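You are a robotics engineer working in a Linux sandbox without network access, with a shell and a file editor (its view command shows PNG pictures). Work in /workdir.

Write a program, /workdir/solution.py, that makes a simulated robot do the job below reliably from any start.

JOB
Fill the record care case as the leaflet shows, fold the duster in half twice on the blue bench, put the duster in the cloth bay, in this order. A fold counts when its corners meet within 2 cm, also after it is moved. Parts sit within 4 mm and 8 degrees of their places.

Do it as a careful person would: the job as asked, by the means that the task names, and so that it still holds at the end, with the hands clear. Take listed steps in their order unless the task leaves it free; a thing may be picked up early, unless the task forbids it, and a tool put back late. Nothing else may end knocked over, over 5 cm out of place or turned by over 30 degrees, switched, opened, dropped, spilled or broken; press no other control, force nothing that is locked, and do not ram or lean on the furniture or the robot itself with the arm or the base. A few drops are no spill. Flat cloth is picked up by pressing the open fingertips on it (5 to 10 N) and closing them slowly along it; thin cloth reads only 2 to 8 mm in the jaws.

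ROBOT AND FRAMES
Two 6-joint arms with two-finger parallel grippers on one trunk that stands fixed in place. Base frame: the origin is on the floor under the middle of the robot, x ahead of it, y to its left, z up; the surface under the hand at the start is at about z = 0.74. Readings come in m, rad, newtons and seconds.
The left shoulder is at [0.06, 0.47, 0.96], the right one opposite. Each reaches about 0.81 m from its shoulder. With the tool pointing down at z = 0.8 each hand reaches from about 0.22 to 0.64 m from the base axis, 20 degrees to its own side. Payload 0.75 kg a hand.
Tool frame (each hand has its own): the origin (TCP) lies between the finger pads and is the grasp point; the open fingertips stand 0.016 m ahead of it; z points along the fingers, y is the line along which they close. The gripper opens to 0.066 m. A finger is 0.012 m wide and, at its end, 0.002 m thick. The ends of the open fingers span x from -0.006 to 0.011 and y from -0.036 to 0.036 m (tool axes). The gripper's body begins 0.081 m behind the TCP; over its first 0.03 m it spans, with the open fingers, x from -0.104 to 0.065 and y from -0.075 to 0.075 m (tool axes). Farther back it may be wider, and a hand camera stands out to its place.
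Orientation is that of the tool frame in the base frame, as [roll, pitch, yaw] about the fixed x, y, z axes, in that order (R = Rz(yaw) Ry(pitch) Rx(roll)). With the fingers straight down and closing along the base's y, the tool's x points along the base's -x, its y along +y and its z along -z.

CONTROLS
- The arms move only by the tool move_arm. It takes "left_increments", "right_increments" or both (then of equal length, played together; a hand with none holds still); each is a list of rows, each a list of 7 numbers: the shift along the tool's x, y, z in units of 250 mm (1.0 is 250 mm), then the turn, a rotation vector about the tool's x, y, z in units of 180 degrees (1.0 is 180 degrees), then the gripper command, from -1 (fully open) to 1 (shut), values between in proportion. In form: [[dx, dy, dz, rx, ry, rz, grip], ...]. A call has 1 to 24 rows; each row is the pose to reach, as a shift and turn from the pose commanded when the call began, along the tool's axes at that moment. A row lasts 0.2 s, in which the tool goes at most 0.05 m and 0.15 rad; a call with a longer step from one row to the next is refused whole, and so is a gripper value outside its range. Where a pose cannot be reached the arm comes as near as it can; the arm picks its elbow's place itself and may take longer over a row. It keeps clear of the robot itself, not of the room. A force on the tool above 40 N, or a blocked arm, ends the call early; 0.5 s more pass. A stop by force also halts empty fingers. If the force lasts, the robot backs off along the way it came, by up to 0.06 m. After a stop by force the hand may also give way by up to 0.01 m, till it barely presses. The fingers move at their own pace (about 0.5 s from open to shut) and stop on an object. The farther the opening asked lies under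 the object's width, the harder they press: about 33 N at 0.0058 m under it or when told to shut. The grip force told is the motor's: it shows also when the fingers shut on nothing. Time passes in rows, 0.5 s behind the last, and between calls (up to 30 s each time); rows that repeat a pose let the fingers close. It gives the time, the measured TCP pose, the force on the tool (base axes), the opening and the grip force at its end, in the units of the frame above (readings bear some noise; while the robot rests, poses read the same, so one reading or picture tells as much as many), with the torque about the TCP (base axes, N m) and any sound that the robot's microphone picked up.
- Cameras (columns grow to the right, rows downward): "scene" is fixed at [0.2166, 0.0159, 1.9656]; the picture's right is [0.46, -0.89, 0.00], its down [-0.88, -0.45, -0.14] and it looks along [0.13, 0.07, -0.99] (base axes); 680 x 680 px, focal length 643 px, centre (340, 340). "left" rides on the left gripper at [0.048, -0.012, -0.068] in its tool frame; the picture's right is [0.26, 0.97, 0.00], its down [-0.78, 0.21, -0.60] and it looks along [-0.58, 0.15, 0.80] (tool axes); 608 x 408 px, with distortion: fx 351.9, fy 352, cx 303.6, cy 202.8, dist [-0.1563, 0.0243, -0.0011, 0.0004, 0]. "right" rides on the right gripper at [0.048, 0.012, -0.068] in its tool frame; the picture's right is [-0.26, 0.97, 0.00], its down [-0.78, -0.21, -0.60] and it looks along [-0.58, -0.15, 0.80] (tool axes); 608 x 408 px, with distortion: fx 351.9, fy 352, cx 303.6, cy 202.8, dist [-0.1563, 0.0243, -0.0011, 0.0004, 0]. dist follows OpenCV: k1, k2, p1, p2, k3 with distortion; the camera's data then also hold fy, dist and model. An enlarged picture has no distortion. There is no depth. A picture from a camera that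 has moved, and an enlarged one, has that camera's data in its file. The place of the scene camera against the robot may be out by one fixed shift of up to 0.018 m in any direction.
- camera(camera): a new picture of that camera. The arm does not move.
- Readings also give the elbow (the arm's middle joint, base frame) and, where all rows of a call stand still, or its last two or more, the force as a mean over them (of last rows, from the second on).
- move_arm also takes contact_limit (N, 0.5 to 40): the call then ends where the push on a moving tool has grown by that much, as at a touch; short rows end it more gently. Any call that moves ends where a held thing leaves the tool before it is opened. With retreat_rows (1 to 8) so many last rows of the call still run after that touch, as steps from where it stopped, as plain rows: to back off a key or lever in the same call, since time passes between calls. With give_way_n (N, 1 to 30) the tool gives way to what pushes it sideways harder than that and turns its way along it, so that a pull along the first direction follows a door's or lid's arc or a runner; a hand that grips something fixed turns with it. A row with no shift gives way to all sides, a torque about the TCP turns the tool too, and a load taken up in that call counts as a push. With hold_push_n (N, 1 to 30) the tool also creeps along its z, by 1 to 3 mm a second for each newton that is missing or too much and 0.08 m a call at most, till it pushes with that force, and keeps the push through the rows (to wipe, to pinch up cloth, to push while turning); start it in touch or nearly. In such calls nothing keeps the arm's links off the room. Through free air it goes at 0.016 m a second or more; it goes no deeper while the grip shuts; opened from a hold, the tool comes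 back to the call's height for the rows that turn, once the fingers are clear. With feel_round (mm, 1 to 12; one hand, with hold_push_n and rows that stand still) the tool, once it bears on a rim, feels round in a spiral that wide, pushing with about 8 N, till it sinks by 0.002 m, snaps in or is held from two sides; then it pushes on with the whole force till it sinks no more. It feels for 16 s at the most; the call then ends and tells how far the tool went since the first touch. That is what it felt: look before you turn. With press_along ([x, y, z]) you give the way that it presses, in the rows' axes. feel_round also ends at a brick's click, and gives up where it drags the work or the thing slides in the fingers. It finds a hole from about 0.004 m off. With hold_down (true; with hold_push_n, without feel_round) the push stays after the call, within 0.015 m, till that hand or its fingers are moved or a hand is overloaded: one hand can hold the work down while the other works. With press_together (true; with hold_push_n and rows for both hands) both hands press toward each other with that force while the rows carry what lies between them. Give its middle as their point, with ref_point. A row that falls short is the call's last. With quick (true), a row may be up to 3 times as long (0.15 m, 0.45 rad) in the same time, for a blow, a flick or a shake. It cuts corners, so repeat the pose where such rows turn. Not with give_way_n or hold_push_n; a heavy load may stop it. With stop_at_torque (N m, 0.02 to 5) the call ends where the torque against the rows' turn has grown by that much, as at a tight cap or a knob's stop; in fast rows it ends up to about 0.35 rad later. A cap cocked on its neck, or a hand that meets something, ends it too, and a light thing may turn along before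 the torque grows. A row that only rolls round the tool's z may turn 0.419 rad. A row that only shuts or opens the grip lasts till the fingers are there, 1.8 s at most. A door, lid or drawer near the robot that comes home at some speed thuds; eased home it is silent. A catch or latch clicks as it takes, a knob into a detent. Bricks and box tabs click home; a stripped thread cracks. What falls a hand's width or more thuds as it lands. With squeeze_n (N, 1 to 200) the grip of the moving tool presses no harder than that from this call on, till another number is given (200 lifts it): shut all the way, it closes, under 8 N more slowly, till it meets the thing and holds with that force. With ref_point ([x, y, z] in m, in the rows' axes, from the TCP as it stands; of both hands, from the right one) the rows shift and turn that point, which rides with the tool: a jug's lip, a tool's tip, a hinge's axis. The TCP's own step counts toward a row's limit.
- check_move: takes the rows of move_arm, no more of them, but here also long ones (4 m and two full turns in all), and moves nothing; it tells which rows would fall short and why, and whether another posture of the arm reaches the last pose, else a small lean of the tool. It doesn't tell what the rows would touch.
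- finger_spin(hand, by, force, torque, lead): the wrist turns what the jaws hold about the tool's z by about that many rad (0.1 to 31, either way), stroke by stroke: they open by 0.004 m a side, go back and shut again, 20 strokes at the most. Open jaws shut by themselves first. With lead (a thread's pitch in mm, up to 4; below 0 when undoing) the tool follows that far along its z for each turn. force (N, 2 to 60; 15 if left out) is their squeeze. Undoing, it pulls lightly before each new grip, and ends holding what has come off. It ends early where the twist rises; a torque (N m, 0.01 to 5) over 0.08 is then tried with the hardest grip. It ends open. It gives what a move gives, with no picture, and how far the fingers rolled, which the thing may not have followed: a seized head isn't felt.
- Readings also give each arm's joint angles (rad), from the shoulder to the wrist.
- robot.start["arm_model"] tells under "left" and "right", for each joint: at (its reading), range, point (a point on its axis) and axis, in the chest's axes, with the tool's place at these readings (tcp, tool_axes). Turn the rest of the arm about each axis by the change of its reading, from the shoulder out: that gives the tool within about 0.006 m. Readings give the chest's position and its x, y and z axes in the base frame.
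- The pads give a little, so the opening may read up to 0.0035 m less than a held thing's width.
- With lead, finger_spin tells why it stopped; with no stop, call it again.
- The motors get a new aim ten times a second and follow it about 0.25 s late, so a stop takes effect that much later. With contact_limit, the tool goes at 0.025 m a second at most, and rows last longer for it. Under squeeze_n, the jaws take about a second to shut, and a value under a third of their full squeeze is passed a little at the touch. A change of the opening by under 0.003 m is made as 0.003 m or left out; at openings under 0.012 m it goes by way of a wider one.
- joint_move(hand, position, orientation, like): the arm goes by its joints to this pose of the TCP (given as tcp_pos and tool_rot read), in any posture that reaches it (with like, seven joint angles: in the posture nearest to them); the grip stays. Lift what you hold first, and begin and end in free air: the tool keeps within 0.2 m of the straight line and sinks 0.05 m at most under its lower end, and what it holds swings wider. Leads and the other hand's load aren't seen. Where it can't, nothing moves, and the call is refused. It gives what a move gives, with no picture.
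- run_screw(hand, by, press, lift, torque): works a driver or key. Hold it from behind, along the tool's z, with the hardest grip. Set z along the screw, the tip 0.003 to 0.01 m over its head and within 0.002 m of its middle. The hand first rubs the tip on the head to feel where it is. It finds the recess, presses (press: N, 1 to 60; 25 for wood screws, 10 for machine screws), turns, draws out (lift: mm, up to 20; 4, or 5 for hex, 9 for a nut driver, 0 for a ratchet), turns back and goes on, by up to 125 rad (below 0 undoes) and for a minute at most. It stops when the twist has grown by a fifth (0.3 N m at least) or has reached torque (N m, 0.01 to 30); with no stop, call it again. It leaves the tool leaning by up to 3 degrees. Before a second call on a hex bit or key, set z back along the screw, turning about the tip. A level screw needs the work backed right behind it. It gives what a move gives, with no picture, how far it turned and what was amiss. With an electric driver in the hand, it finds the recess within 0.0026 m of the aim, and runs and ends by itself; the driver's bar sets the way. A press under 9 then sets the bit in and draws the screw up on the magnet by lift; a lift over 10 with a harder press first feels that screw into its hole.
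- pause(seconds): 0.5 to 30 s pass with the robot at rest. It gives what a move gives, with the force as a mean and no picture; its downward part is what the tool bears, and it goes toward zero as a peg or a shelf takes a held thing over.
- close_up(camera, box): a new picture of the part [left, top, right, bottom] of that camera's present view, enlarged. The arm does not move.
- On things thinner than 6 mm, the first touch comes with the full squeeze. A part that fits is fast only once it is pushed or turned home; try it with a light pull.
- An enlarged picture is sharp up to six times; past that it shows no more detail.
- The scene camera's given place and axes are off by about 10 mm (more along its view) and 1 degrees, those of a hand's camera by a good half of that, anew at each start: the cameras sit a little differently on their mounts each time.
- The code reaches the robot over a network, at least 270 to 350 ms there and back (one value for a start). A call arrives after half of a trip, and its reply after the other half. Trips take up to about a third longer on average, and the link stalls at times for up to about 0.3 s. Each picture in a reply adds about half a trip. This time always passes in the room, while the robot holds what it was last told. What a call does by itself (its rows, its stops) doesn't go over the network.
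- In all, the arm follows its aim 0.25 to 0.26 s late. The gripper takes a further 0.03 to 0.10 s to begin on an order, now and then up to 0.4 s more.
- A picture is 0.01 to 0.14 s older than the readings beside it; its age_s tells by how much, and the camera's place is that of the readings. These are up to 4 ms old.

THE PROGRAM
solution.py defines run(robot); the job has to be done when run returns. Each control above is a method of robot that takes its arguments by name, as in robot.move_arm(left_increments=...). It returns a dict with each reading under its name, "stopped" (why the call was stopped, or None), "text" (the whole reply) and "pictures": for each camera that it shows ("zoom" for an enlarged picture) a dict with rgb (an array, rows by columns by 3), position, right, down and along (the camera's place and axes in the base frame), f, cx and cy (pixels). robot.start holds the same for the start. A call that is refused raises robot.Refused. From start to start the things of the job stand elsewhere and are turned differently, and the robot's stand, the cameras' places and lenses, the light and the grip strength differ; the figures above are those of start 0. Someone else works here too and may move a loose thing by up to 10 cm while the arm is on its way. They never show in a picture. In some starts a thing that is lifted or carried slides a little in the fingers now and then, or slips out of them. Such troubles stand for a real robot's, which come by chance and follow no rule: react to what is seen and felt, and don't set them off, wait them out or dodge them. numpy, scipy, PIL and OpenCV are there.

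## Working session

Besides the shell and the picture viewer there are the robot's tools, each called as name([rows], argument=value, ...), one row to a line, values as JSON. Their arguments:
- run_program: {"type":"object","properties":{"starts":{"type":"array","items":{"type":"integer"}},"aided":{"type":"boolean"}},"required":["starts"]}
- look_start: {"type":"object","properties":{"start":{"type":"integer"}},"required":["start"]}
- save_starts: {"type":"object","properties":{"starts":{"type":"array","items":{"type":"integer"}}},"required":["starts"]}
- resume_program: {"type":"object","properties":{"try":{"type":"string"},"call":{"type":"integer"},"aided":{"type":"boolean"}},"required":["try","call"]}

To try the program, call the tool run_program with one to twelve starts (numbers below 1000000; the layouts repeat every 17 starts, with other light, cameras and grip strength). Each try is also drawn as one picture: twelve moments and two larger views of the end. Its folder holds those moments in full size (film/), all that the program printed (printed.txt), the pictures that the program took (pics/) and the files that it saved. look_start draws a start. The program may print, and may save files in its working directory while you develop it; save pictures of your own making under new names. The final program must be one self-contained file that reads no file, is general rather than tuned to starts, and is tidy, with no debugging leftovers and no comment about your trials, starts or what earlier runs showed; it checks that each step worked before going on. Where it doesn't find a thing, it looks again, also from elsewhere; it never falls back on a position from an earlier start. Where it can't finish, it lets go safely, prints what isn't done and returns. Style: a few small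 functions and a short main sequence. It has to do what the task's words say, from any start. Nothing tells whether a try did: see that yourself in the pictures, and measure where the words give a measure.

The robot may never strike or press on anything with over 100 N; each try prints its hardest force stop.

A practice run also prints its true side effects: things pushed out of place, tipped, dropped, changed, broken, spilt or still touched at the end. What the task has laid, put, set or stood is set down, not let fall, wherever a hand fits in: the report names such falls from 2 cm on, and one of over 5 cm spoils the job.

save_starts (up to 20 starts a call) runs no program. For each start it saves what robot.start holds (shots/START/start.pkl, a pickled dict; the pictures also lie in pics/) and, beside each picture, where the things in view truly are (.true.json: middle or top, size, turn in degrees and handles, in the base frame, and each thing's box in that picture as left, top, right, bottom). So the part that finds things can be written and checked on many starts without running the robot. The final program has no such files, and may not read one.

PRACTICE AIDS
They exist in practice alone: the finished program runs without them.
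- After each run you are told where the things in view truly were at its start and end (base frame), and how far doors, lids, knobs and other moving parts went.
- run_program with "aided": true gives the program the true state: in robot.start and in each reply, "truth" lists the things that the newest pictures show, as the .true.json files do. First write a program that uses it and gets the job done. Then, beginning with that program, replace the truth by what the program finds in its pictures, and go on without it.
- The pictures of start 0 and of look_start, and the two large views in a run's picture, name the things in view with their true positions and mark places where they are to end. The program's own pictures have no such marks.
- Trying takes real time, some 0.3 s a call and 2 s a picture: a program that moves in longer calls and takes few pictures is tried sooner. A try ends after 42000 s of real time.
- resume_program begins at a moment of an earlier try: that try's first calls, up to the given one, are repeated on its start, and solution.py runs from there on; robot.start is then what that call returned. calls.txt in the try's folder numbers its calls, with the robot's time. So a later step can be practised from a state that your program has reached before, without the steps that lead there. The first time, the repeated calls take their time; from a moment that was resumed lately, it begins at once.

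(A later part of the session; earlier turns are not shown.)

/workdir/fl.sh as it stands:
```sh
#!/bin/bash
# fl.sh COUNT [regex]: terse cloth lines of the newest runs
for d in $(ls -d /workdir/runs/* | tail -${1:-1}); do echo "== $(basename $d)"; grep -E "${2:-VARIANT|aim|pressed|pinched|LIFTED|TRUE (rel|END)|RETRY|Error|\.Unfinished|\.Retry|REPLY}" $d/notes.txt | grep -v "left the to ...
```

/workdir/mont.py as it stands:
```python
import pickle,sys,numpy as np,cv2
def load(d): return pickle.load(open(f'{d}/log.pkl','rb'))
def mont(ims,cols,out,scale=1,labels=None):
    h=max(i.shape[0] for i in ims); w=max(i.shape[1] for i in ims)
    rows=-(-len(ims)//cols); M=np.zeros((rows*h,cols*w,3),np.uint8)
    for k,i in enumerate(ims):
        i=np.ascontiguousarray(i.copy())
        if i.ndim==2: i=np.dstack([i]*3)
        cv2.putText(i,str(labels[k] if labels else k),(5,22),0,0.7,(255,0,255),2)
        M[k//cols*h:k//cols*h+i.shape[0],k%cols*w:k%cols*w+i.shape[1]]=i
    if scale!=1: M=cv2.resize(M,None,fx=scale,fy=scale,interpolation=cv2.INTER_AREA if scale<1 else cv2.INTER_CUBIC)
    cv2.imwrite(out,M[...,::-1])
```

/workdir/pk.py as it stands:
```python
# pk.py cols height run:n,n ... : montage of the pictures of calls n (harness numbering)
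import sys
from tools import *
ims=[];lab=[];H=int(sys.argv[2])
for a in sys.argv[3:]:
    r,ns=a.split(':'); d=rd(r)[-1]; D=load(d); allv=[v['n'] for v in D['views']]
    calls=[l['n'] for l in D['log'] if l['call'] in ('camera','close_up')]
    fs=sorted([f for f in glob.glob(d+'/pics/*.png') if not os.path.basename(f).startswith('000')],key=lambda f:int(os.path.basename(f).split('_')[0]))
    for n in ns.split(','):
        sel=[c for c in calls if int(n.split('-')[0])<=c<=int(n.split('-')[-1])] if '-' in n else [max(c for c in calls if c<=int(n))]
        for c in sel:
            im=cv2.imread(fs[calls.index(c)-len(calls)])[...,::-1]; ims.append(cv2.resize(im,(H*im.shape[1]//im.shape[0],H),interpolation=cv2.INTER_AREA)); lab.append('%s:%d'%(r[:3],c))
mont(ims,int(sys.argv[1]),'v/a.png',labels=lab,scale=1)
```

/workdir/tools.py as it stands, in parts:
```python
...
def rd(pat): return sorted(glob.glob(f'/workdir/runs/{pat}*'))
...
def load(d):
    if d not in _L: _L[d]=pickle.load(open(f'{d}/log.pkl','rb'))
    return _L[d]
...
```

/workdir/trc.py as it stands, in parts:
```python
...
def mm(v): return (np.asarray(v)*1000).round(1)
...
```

resume_program(try="098_start3", call=334, aided=true)

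```text
start 3: the program ran to its end; ended at 963 s after 48 calls; force stops 0; side effects: none; picture: runs/109_start3/film.png
truly, at the start (base frame, m): wash bottle middle [0.613, -0.144, 0.788], turned -91.0 degrees; stylus fluid bottle middle [0.612, -0.245, 0.771], turned -79.0 degrees; stylus brush middle [0.549, -0.333, 0.761], turned -105.0 degrees; record weight middle [0.571, -0.071, 0.762], turned -89.0 degrees; single adapter middle [0.557, -0.194, 0.754], turned -79.0 degrees; bubble level middle [0.56, -0.271, 0.753], turned -114.0 degrees; record brush middle [0.599, 0.037, 0.755], turned -92.0 degrees; spare stylus pod middle [0.618, -0.326, 0.756], turned -89.0 degrees; duster middle [0.47, 0.271, 0.742], its own corners [[0.301, 0.39, 0.741], [0.341, 0.115, 0.741], [0.637, 0.146, 0.741], [0.594, 0.438, 0.741]], 98% lying open; blue bench top [0.625, 0.1, 0.74], turned -90.0 degrees; cloth bay top [0.4, -0.071, 0.746], turned -90.0 degrees; record care case middle [0.4, -0.155, 0.755], turned -90.0 degrees
truly, at the end (base frame, m): wash bottle middle [0.465, -0.201, 0.794], turned -45.0 degrees; stylus fluid bottle middle [0.466, -0.256, 0.777], turned -79.0 degrees; stylus brush middle [0.466, -0.309, 0.767], turned -14.0 degrees; record weight middle [0.401, -0.204, 0.768], turned -43.0 degrees; single adapter middle [0.401, -0.265, 0.76], turned 12.0 degrees; bubble level middle [0.399, -0.314, 0.759], turned -24.0 degrees; record brush middle [0.334, -0.224, 0.761], turned 90.0 degrees; spare stylus pod middle [0.334, -0.308, 0.762], turned -180.0 degrees; duster middle [0.393, -0.068, 0.753], its own corners [[0.361, 0.024, 0.776], [0.312, -0.036, 0.764], [0.309, -0.035, 0.761], [0.357, 0.023, 0.774]], 28% lying open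; blue bench top [0.625, 0.1, 0.74], turned -90.0 degrees; cloth bay top [0.4, -0.071, 0.746], turned -90.0 degrees
```

```bash
cd /workdir && ./fl.sh 3 'pinched|TRUE (rel |END)|Err|REPLY|\.Retry' && python3 pk.py 4 230 107:19-33,99 108:19-33,99 109:19-33,99
```

```text
== 107_start7
37 pinched [r 1.8]
38 TRUE rel [[-123,561,1],[-124,549,4],[-125,552,3],[-125,559,1]]
48 TRUE END [[-68,178,18],[-93,121,9],[-94,122,8],[-68,177,18]] d [63 63 1 2 62 62] top 0.772
== 108_start8
37 pinched [r 1.9]
38 TRUE rel [[-120,377,1],[-123,363,4],[-124,366,3],[-120,377,2]]
48 TRUE END [[-64,179,31],[-93,121,9],[-92,123,8],[-62,179,32]] d [68 67 2 2 70 68] top 0.776
== 109_start3
37 pinched [r 2.0]
38 TRUE rel [[-122,374,1],[-123,362,4],[-125,364,3],[-123,373,1]]
48 TRUE END [[-39,179,36],[-88,119,24],[-91,120,21],[-43,178,34]] d [78 80 5 4 75 76] top 0.776
```

View /workdir/v/a.png

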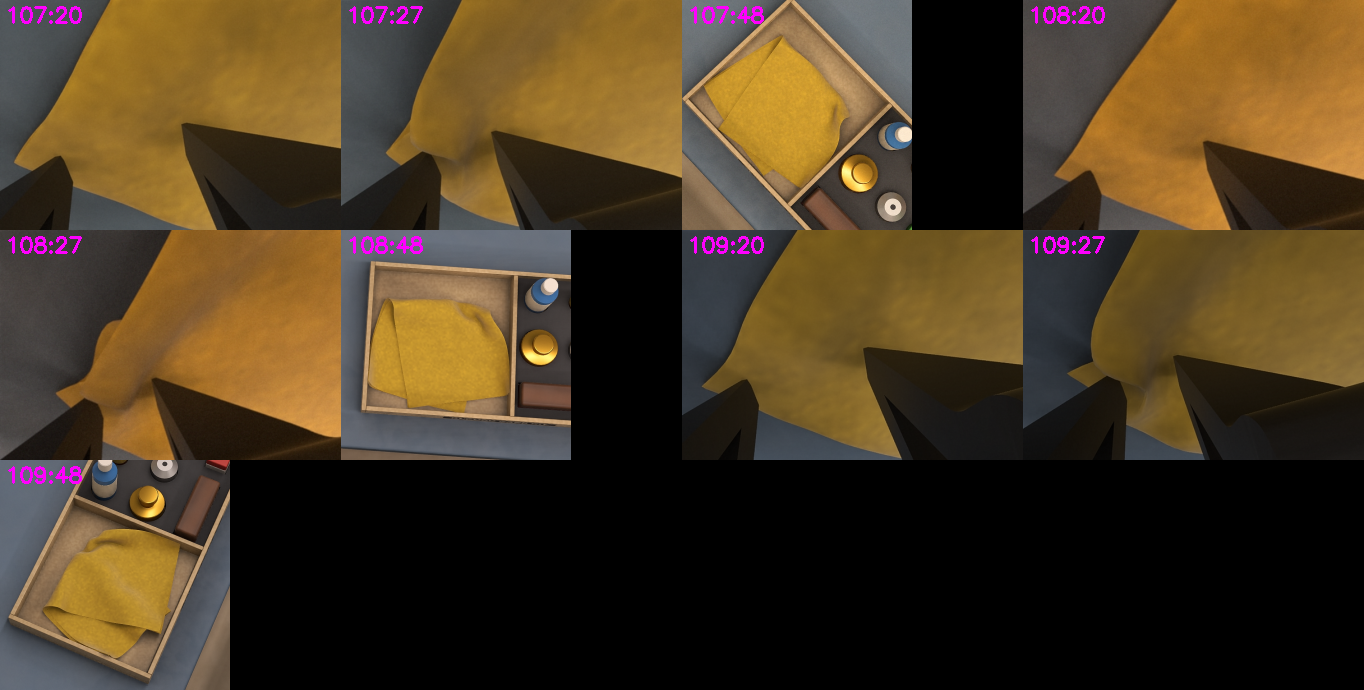

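```bash
cd /workdir && python3 - <<'E'
from tools import *
D=load(rd('097')[0])
for l in D['log'][34:50]: print(l['n']+273,l['call'],[ (k[0],len(v),round(v[-1][6],2)) for k,v in l['kw'].items() if 'incr' in k],l['r'].get('right_tcp_pos'))
E
```

```text
308 move_arm [('r', 1, 1.0), ('l', 1, 1.0)] [0.4317, 0.0508, 0.7575]
309 move_arm [('r', 7, 1.0), ('l', 7, 1.0)] [0.4308, 0.0495, 0.7601]
310 move_arm [('r', 14, 1.0), ('l', 14, 1.0)] [0.4317, 0.0497, 0.9047]
311 camera [] None
312 move_arm [('r', 24, 1.0), ('l', 24, 1.0)] [0.2501, 0.073, 0.7848]
313 move_arm [('r', 14, 1.0), ('l', 14, 1.0)] [0.4036, 0.0735, 0.7678]
314 move_arm [('l', 1, 0.76), ('r', 1, 0.76)] [0.4053, 0.0723, 0.7678]
315 move_arm [('l', 1, 0.58), ('r', 1, 0.58)] [0.4051, 0.0727, 0.7681]
316 move_arm [('l', 1, 0.39), ('r', 1, 0.39)] [0.4054, 0.0725, 0.768]
317 move_arm [('l', 10, 0.39)] [0.4055, 0.0727, 0.768]
318 move_arm [('r', 10, 0.39)] [0.4052, 0.0711, 0.8059]
319 move_arm [('l', 23, 0.39)] [0.4051, 0.0712, 0.8064]
320 move_arm [('r', 24, 0.39)] [0.4285, -0.6619, 0.9731]
321 move_arm [('r', 9, 0.39)] [0.2798, -0.737, 0.9939]
322 close_up [] None
323 camera [] None
```

```bash
cd /workdir && ls && wc -l src/*.py
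```

```text
__pycache__
bak
build.sh
cache
case0.py
cl.py
cl.sh
core.py
cs.sh
dev.py
e1.py
e10.py
e11.py
e12.py
e13.py
e14.py
e15.py
e16.py
e17.py
e18.py
e19.py
e2.py
e20.py
e21.py
e22.py
e23.py
e24.py
e25.py
e26.py
e27.py
e28.py
e29.py
e3.py
e30.py
e31.py
e32.py
e33.py
e4.py
e40.py
e41.py
e42.py
e43.py
e44.py
e45.py
e46.py
e47.py
e48.py
e49.py
e5.py
e50.py
e51.py
e52.py
e53.py
e6.py
e7.py
e8.py
e9.py
f2.py
f3.py
fin.py
fit1.pkl
fit2.pkl
fl.sh
idx.py
kin0.py
kin1.py
lib0.py
mont.py
ms.sh
nt.sh
o1.txt
o2.txt
ov.py
pics
pk.py
prof.py
runs
sc.sh
shots
show.py
sm.sh
solution.py
src
start0
t1.py
t10.py
t11.py
t12.py
t13.py
t14.py
t15.py
t2.py
t20.py
t21.py
t22.py
t23.py
t24.py
t25.py
t26.py
t27.py
t28.py
t3.py
t30.py
t31.py
t32.py
t33.py
t4.py
t5.py
t6.py
t7.py
t8.py
t9.py
tools.py
tr.py
trc.py
v
vis0.py
  112 src/10_geometry.py
  168 src/20_vision.py
  189 src/25_parts.py
  260 src/30_arm.py
  149 src/35_scene.py
  153 src/40_plan.py
  182 src/50_pack.py
  319 src/60_cloth.py
 1532 total
```

```bash
cd /workdir && cat src/60_cloth.py
```

```text
# ---------------------------------------------------------------- seeing the duster

SIDE = 0.2995
QUARTER_TURN = np.pi / 2
Patch = namedtuple("Patch", "area border")  # points all over the duster, and along its edge where that is not hidden


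def yellow_patch(view, middle, half, faint=0.5):
    """The duster as the view shows it within half of a point, with what its sheen makes faint; None if it does not."""
    cell = half / 280
    ticks = np.arange(-half, half, cell)
    points = lift(grid(middle[0] + ticks, middle[1] + ticks), middle[2]).reshape(len(ticks), len(ticks), 3)
    pixels = view.project(points)
    yellow, known = -view.tints(pixels)[..., 1], view.shows(pixels)
    _, labels = cv2.connectedComponents(cv2.morphologyEx(((yellow > faint) & known).astype(np.uint8), cv2.MORPH_OPEN, np.ones((3, 3))))
    area = ((np.bincount(labels.ravel(), (yellow > 0.8).ravel()) * cell ** 2 > 0.002)[labels] & (labels > 0)).astype(np.uint8)
    if not area.any():
        return None
    cv2.drawContours(area, cv2.findContours(area, cv2.RETR_EXTERNAL, cv2.CHAIN_APPROX_NONE)[0], -1, 1, -1)
    edge = cv2.morphologyEx(area, cv2.MORPH_GRADIENT, cv2.getStructuringElement(cv2.MORPH_CROSS, (3, 3)))
    return Patch(points[area > 0], points[edge & cv2.erode(known.astype(np.uint8), np.ones((7, 7)), borderValue=0) > 0])


def beside_case(scene, view):
    """The view with the case and its parts blanked out."""
    view = without(view, scene.places)
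    hide(view, apply(scene.case, grid((-1, 1), (-1, 1), (0, 1)) * (*CASE, RIM)))
    return view


def four_corners(patch):
    """Corners of the straight sides that fit a patch, leftward round from the near right; None if a side is hidden."""
    corners = cv2.boxPoints(cv2.minAreaRect(patch.area[:, :2].astype(np.float32))).astype(float)
    around = corners - corners.mean(0)
    corners, points = corners[np.argsort(np.arctan2(around[:, 1], around[:, 0]))], patch.border[:, :2]
    for width in (0.025, 0.012, 0.006):
        lines = []
        for start, end in zip(corners, np.roll(corners, -1, 0)):
            along, length = unit(end - start), np.linalg.norm(end - start)
            s, d = ((points - start) @ [[along[0], -along[1]], [along[1], along[0]]]).T
            side = (np.abs(d) < width) & (s > width) & (s < length - width)
            if side.sum() < 40 or np.ptp(s[side]) < 0.4 * length:
                return None
            dx, dy, x, y = cv2.fitLine(points[side].astype(np.float32) * 1000, cv2.DIST_HUBER, 0, 0.01, 0.001).ravel()
            lines.append(np.cross((x / 1000, y / 1000, 1), (dx, dy, 0)))
        crossings = np.cross(np.roll(lines, 1, 0), lines)
        corners = crossings[:, :2] / crossings[:, 2:]
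    return lift(corners, BENCH)


def overlook(arm, point, distance, turn):
    """A pose from which the hand camera sees a point between the fingertips, from as nearly above as it can."""
    mount = MOUNTS[arm.side][:3, 3]
    sight = unit(PAD - mount)
    for tilt in np.arange(-0.25, 0.9, 0.05):
        turned = tool((0, 0, 0), bearing(point - arm.foot[:3, 3]) + turn, tilt)
        T = pose(point - apply(turned, mount + distance * sight)) @ turned
        if arm.reaches(T) and arm.joints(T)[2] > 0.7:
            return T
    raise Unfinished("the %s hand has no view of the duster" % arm.side)


def find_duster(scene):
    """The duster in a new picture of the fixed camera."""
    view = View(scene.robot.camera(camera="scene")["pictures"]["scene"])
    view.T = scene.whole.T
    return yellow_patch(beside_case(scene, view), scene.case[:3, 3] + (0.1, 0.3, 0), 0.55)


def see_duster(scene, arm):
    """Its corners as this hand's camera sees them, looking from other sides where that is needed."""
    patch, arm.grip = find_duster(scene), OPEN
    for turn in (0, 0.7, -0.7, 1.4, -1.4):
        area = patch.area if patch else apply(scene.case, lift(grid((-0.1, 0.2), (0.2, 0.6)), 0))
        middle, size = (area.min(0) + area.max(0)) / 2, np.ptp(area, axis=0).max()
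        travel(scene, arm, overlook(arm, middle, 0.25 + 0.75 * size, turn))
        patch = yellow_patch(beside_case(scene, arm.look()), middle, 0.6 * size + 0.08)
        corners = patch and four_corners(patch)
        if corners is not None:
            park(scene, arm)
            return corners
    raise Unfinished("the duster's outline was not found")


def spans(corners):
    """Its two lengths away from the robot and its two lengths across."""
    return np.linalg.norm(corners[[[1, 2], [3, 2]]] - corners[[[0, 3], [0, 1]]], axis=-1)


def edge_touch(corners, side, inset):
    """The touch inside the middle of a side, heading inward; the sides are right, far, left and near."""
    start, end = corners[side], corners[(side + 1) % 4]
    inward = np.cross((0, 0, 1), unit(end - start))
    return np.r_[(start + end) / 2 + inset * inward, bearing(inward), 0, 0]


# ---------------------------------------------------------------- handling cloth
# A touch is where the fingertips are, their heading, and how they lean ahead and to the left (as tangents).

def touch_at(frame, x, y, z, yaw, ahead=0, left=0):
    return np.r_[apply(frame, (x, y, z)), heading(frame) + yaw, ahead, left]


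def touching(touch):
    """The tool pose for a touch."""
    ahead, left = flat(0, 0, 0, touch[3])[:3, :2].T
    z = unit(touch[4] * ahead + touch[5] * left - (0, 0, 1))
    y, T = unit(left - z * (left @ z)), np.eye(4)
    T[:3, :3] = np.c_[np.cross(y, z), y, z]
    return raised(pose(touch[:3]) @ T, 0.0085 * abs(T[2, 0])) @ pose(-PAD)


def present_touch(arm, near):
    """The touch of a hand as it stands, with its heading counted near to this angle."""
    T = arm.T
    yaw = bearing(T[:3, 1] - T[:3, 2] * T[2, 1] / T[2, 2]) - QUARTER_TURN
    lean = apply(flat(0, 0, 0, -yaw), T[:3, 2] / -T[2, 2])[:2]
    return np.r_[apply(raised(T, -0.0085 * abs(T[2, 0])), PAD), near + (yaw - near + np.pi) % (2 * np.pi) - np.pi, lean]


def reaching(arm, touch, level):
    """That pose, leaning farther where the arm's reach needs it; level turns the hand so that it need not roll."""
    out = unit(apply(flat(0, 0, 0, -touch[3]), touch[:3] - arm.foot[:3, 3])[:2])
    against = min(out @ unit(touch[4:]), 0) * min(np.linalg.norm(touch[4:]) / 0.3, 1)
    more = (np.arctan(out[1] / out[0]), np.sign(out[0]), 0) if level else (0, *unit(out - against * unit(touch[4:])))
    for lean in np.tan(np.arange(0, 1.25, 0.01)):
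        T = touching(touch + lean * np.r_[0, 0, 0, more])
        if arm.joints(T)[2] > 0.7 and arm.joints(T)[1] < 1.15:
            return T
    raise Unfinished("the duster is out of the %s hand's reach" % arm.side)


def joint_paths(routes, step, level=False):
    """Each arm's way along its route of touches, all in step."""
    legs = [np.linalg.norm(np.diff(route, axis=0) * np.repeat([1, 0.15], 3), axis=1) for route in routes.values()]
    marks = np.r_[0, np.cumsum(np.max(legs, axis=0))]
    ticks = np.linspace(0, marks[-1], int(marks[-1] / step) + 2)[1:]
    between = {arm: np.transpose([np.interp(ticks, marks, column) for column in np.transpose(route)]) for arm, route in routes.items()}
    return {arm: [arm.joints(reaching(arm, touch, level)) for touch in touches] for arm, touches in between.items()}


def pushing(aim, push):
    """The joint aim with as much on top as makes the soft joints press straight down by push newtons."""
    levers = [forward(aim)[2, 3] - forward(aim + step)[2, 3] for step in 1e-4 * np.eye(6)]
    return aim + push * GIVE * levers / 1e-4


def press(scene, touches, opening, push):
    """Press the open fingertips on the cloth; gives the joint aims that keep them so."""
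    poses, aims = {arm: reaching(arm, touch, True) for arm, touch in touches.items()}, {}
    if any(hand_room(scene, T, opening, None) < 0.001 for T in poses.values()):
        raise Unfinished("there is no room for the hand at the duster")
    for arm, T in poses.items():
        arm.grip = opening
        travel(scene, arm, raised(T, 0.04))
        down = arm.leads([arm.joints(raised(T, height)) for height in np.linspace(0.036, 0, 13)], False)
        aims[arm] = down + [pushing(down[-1], push * share) for share in (0.5, 1, 1, 1)]
    play(aims)
    return {arm: rows[-1] for arm, rows in aims.items()}


def set_jaws(aims, openings):
    """Take the jaws through these openings at fixed aims. Cloth that shifts in them can end a call early."""
    for opening in openings:
        for arm in aims:
            arm.grip = opening
        for _ in range(2):
            with suppress(Retry):
                play({arm: [aim] for arm, aim in aims.items()})
                break


def holds_cloth(arm):
    return arm.grip == 0 and arm.opening > 0.0008


def carry(routes, step=0.015):
    """Take the pinched cloth from where the hands are along their routes."""
    paths = joint_paths({arm: [present_touch(arm, route[0][3]), *route] for arm, route in routes.items()}, step)
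    for _ in range(4):
        try:
            play({arm: arm.leads(path, True) for arm, path in paths.items()})
            paths = None
        except Retry:
            done = sum(np.linalg.norm(np.array(path) - arm.q, axis=1) for arm, path in paths.items()).argmin()
            paths = {arm: path[done:] for arm, path in paths.items()}
        if not all(map(holds_cloth, routes)):
            raise Retry("the duster is not in the jaws")
        if not paths:
            return
    raise Retry("an arm is held up")


def pinch(scene, touches, opening, push):
    """Press on the cloth, shut the jaws slowly along it and lift the fingertips clear."""
    aims = press(scene, touches, opening, push)
    set_jaws(aims, np.linspace(opening, 0, 11)[1:].tolist() + [0])
    carry({arm: [present_touch(arm, touch[3]) + (0, 0, 0.01, 0, 0, 0)] for arm, touch in touches.items()}, 0.004)


def release(scene, arms):
    """Open the jaws slowly where they are, and take the hands away."""
    set_jaws({arm: backward(inv(arm.shoulder) @ arm.aim) for arm in arms if arm.grip == 0}, (0.008, 0.014, 0.02))
    for arm in arms:
        arm.move(raised(arm.T, 0.04), step=0.006)
    for arm in arms:
        park(scene, arm)


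def slide(scene, arm, start, goal):
    """Pull the cloth over the bench under the open fingertips."""
    press(scene, {arm: start}, OPEN, 5)
    path = [arm.q] + joint_paths({arm: [start, goal]}, 0.008, True)[arm]
    ways = np.clip(np.diff(path, axis=0) / 0.0012, -1, 1)
    ways[:, 1] = 1
    aims = [pushing(arm.lead(q, way), 5) for q, way in zip(path[1:], ways)]
    play({arm: aims + aims[-1:]})
    release(scene, [arm])


# ---------------------------------------------------------------- folding the duster
# Both hands pinch the ends of the fold line and lift it, so that the halves hang side by side. They are laid down
# trailing, as a layer that is pushed keeps a wave; the second time they are drawn up over the bench's edge.
# The routes are the right hand's touches: in the folding frame for the folds, in the case's frame into the bay.

SPREAD = np.array([0.17, 0.19])  # the middle of the duster before it is folded
FIRST_FOLD = [
    (0.14, 0.065, 0.16, 1.27, 0.5, 0), (0.108, 0.095, 0.16, 0.97, 0.5, 0), (0.073, 0.145, 0.16, 0.67, 0.5, 0),
    (0.03, 0.213, 0.147, 0.3, 0.4, 0.1), (0.032, 0.173, 0.125, 0.23, 0.3, 0.1), (0.035, 0.129, 0.095, 0.15, 0.2, 0.1),
    (0.037, 0.092, 0.06, 0.08, 0.1, 0.1), (0.04, 0.063, 0.025, 0.03, 0.1, 0.1), (0.04, 0.043, 0.004, 0, 0.1, 0.1)]
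SECOND_FOLD = [
    (-0.03, 0.061, 0.15, QUARTER_TURN, 0.5, 0.2), (-0.03, 0.061, 0.04, QUARTER_TURN, 0.5, 0.4),
    (0.02, 0.061, 0.012, QUARTER_TURN, 0.5, 0.3), (0.15, 0.061, 0.005, QUARTER_TURN, 0.5, 0.3)]
INTO_BAY = [
    (-0.01, 0.215, 0.025, 1.37, 0.4, 0), (-0.045, 0.17, 0.06, 1.07, 0.4, 0), (-0.03, 0.11, 0.055, 1.17, 0.3, 0),
    (0.01, 0.055, 0.035, 1.37, 0.2, -0.1), (0.062, 0.025, 0.014, QUARTER_TURN, -0.3, -0.3)]


def folding_frame(scene, left, right):
    """A frame on the bench's near edge, between the arms and clear of the case's left wall."""
    leftmost = apply(scene.case, lift(outline(CASE, 0, 0.01)[0], 0))[:, 1].max()
    return flat(scene.edge, max(leftmost, (left.foot + right.foot)[1, 3] / 2 + 0.02), BENCH)


def next_pull(frame, corners):
    """The pull by one side that the open duster needs to lie flat and square where both hands reach it, if any."""
    slack, off = SIDE - spans(corners).min(1), SPREAD - apply(inv(frame), corners.mean(0))[:2]
    askew = abs(edge_touch(corners, 0, 0)[3] - QUARTER_TURN)
    if slack.max() < 0.011 and np.abs(off).max() < 0.015 and askew < 0.08:
        return None
    axis = slack.argmax() if slack.max() > 0.011 else np.abs(off).argmax()
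    outward = np.eye(2)[axis] * np.sign(off[axis])
    start = edge_touch(corners, int(np.round(bearing(outward) / QUARTER_TURN) + 1) % 4, 0.04)
    goal = touch_at(frame, *SPREAD + (SIDE / 2 - 0.04) * outward, 0, bearing(-outward))
    goal[:2] += outward * max(slack[axis] + 0.005 - (goal - start)[:2] @ outward, 0)
    for touch in (start, goal):
        touch[3] = (touch[3] + 0.75 * np.pi) % np.pi - 0.75 * np.pi
    return start, goal


def fold(scene, left, right, corners, route, leans, inset, opening, push):
    """Fold the duster along the line from the middle of its right side to the middle of its left side."""
    touches = {right: edge_touch(see_duster(scene, right), 0, inset), left: edge_touch(corners, 2, 0.012)}
    touches[left][3] = touches[right][3]
    touches[right][4], touches[left][4] = leans
    pinch(scene, touches, opening, push)
    lifted = {arm: present_touch(arm, QUARTER_TURN) + (0, 0, 0.15, 0, 0, 0) for arm in touches}
    carry({arm: [touch] for arm, touch in lifted.items()})
    for arm, touch in lifted.items():
        arm.trim = arm.trim + arm.joints(reaching(arm, touch, False)) - arm.q
    width = np.linalg.norm((lifted[left] - lifted[right])[:2]) + 0.004
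    route = [touch_at(folding_frame(scene, left, right), *touch) for touch in route]
    carry({right: route, left: [touch + (width * np.cos(touch[3]), width * np.sin(touch[3]), 0, 0, leans[1] - touch[4], 0) for touch in route]})
    release(scene, [left, right])


def stow(scene, arm):
    """Pinch the closed corner, where all layers join, and draw the duster low over the wall into the bay."""
    corners = see_duster(scene, arm)
    across, inward = unit(corners[2] - corners[1]), unit(corners[0] - corners[1])
    pinch(scene, {arm: np.r_[corners[1] + 0.018 * across + 0.003 * inward, bearing(across) - 0.1, 0.3, 0.12]}, 0.028, 12)
    carry({arm: [touch_at(scene.case, *touch) for touch in INTO_BAY]})
    release(scene, [arm])


def in_bay(scene, arm):
    """Whether the hand's camera shows the duster inside the bay, no larger than a neat quarter."""
    middle = apply(scene.case, (*BAY[0], FLOOR + 0.004))
    arm.grip = OPEN
    travel(scene, arm, overlook(arm, middle + (0, 0.03, 0), 0.42, 0))
    patch = yellow_patch(without(arm.look(), scene.places), middle, 0.2, faint=0.65)
    park(scene, arm)
    if patch is None:
        return False
    size = cv2.minAreaRect(patch.area[:, :2].astype(np.float32))[1]
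    return within(BAY, apply(inv(scene.case), patch.area)).min() > -0.006 and max(size) < SIDE / 2 + 0.02


def fold_and_stow(scene, left, right):
    """Look at the duster and take the next step with it, till it lies folded in the bay."""
    for _ in range(20):
        try:
            corners = see_duster(scene, left)
            length, width = spans(corners).mean(1)
            if width < 0.7 * SIDE and length < 0.7 * SIDE:
                stow(scene, right)
                break
            if width < 0.7 * SIDE:
                fold(scene, left, right, corners, SECOND_FOLD, (0.5, -0.25), 0.007, 0.045, 25)
            elif pull := next_pull(folding_frame(scene, left, right), corners):
                slide(scene, left, *pull)
            else:
                fold(scene, left, right, corners, FIRST_FOLD, (0.45, 0), 0.012, 0.04, 14)
        except Retry:
            release(scene, [left, right])
    if not in_bay(scene, right):
        raise Unfinished("the duster does not lie folded in its bay")
```

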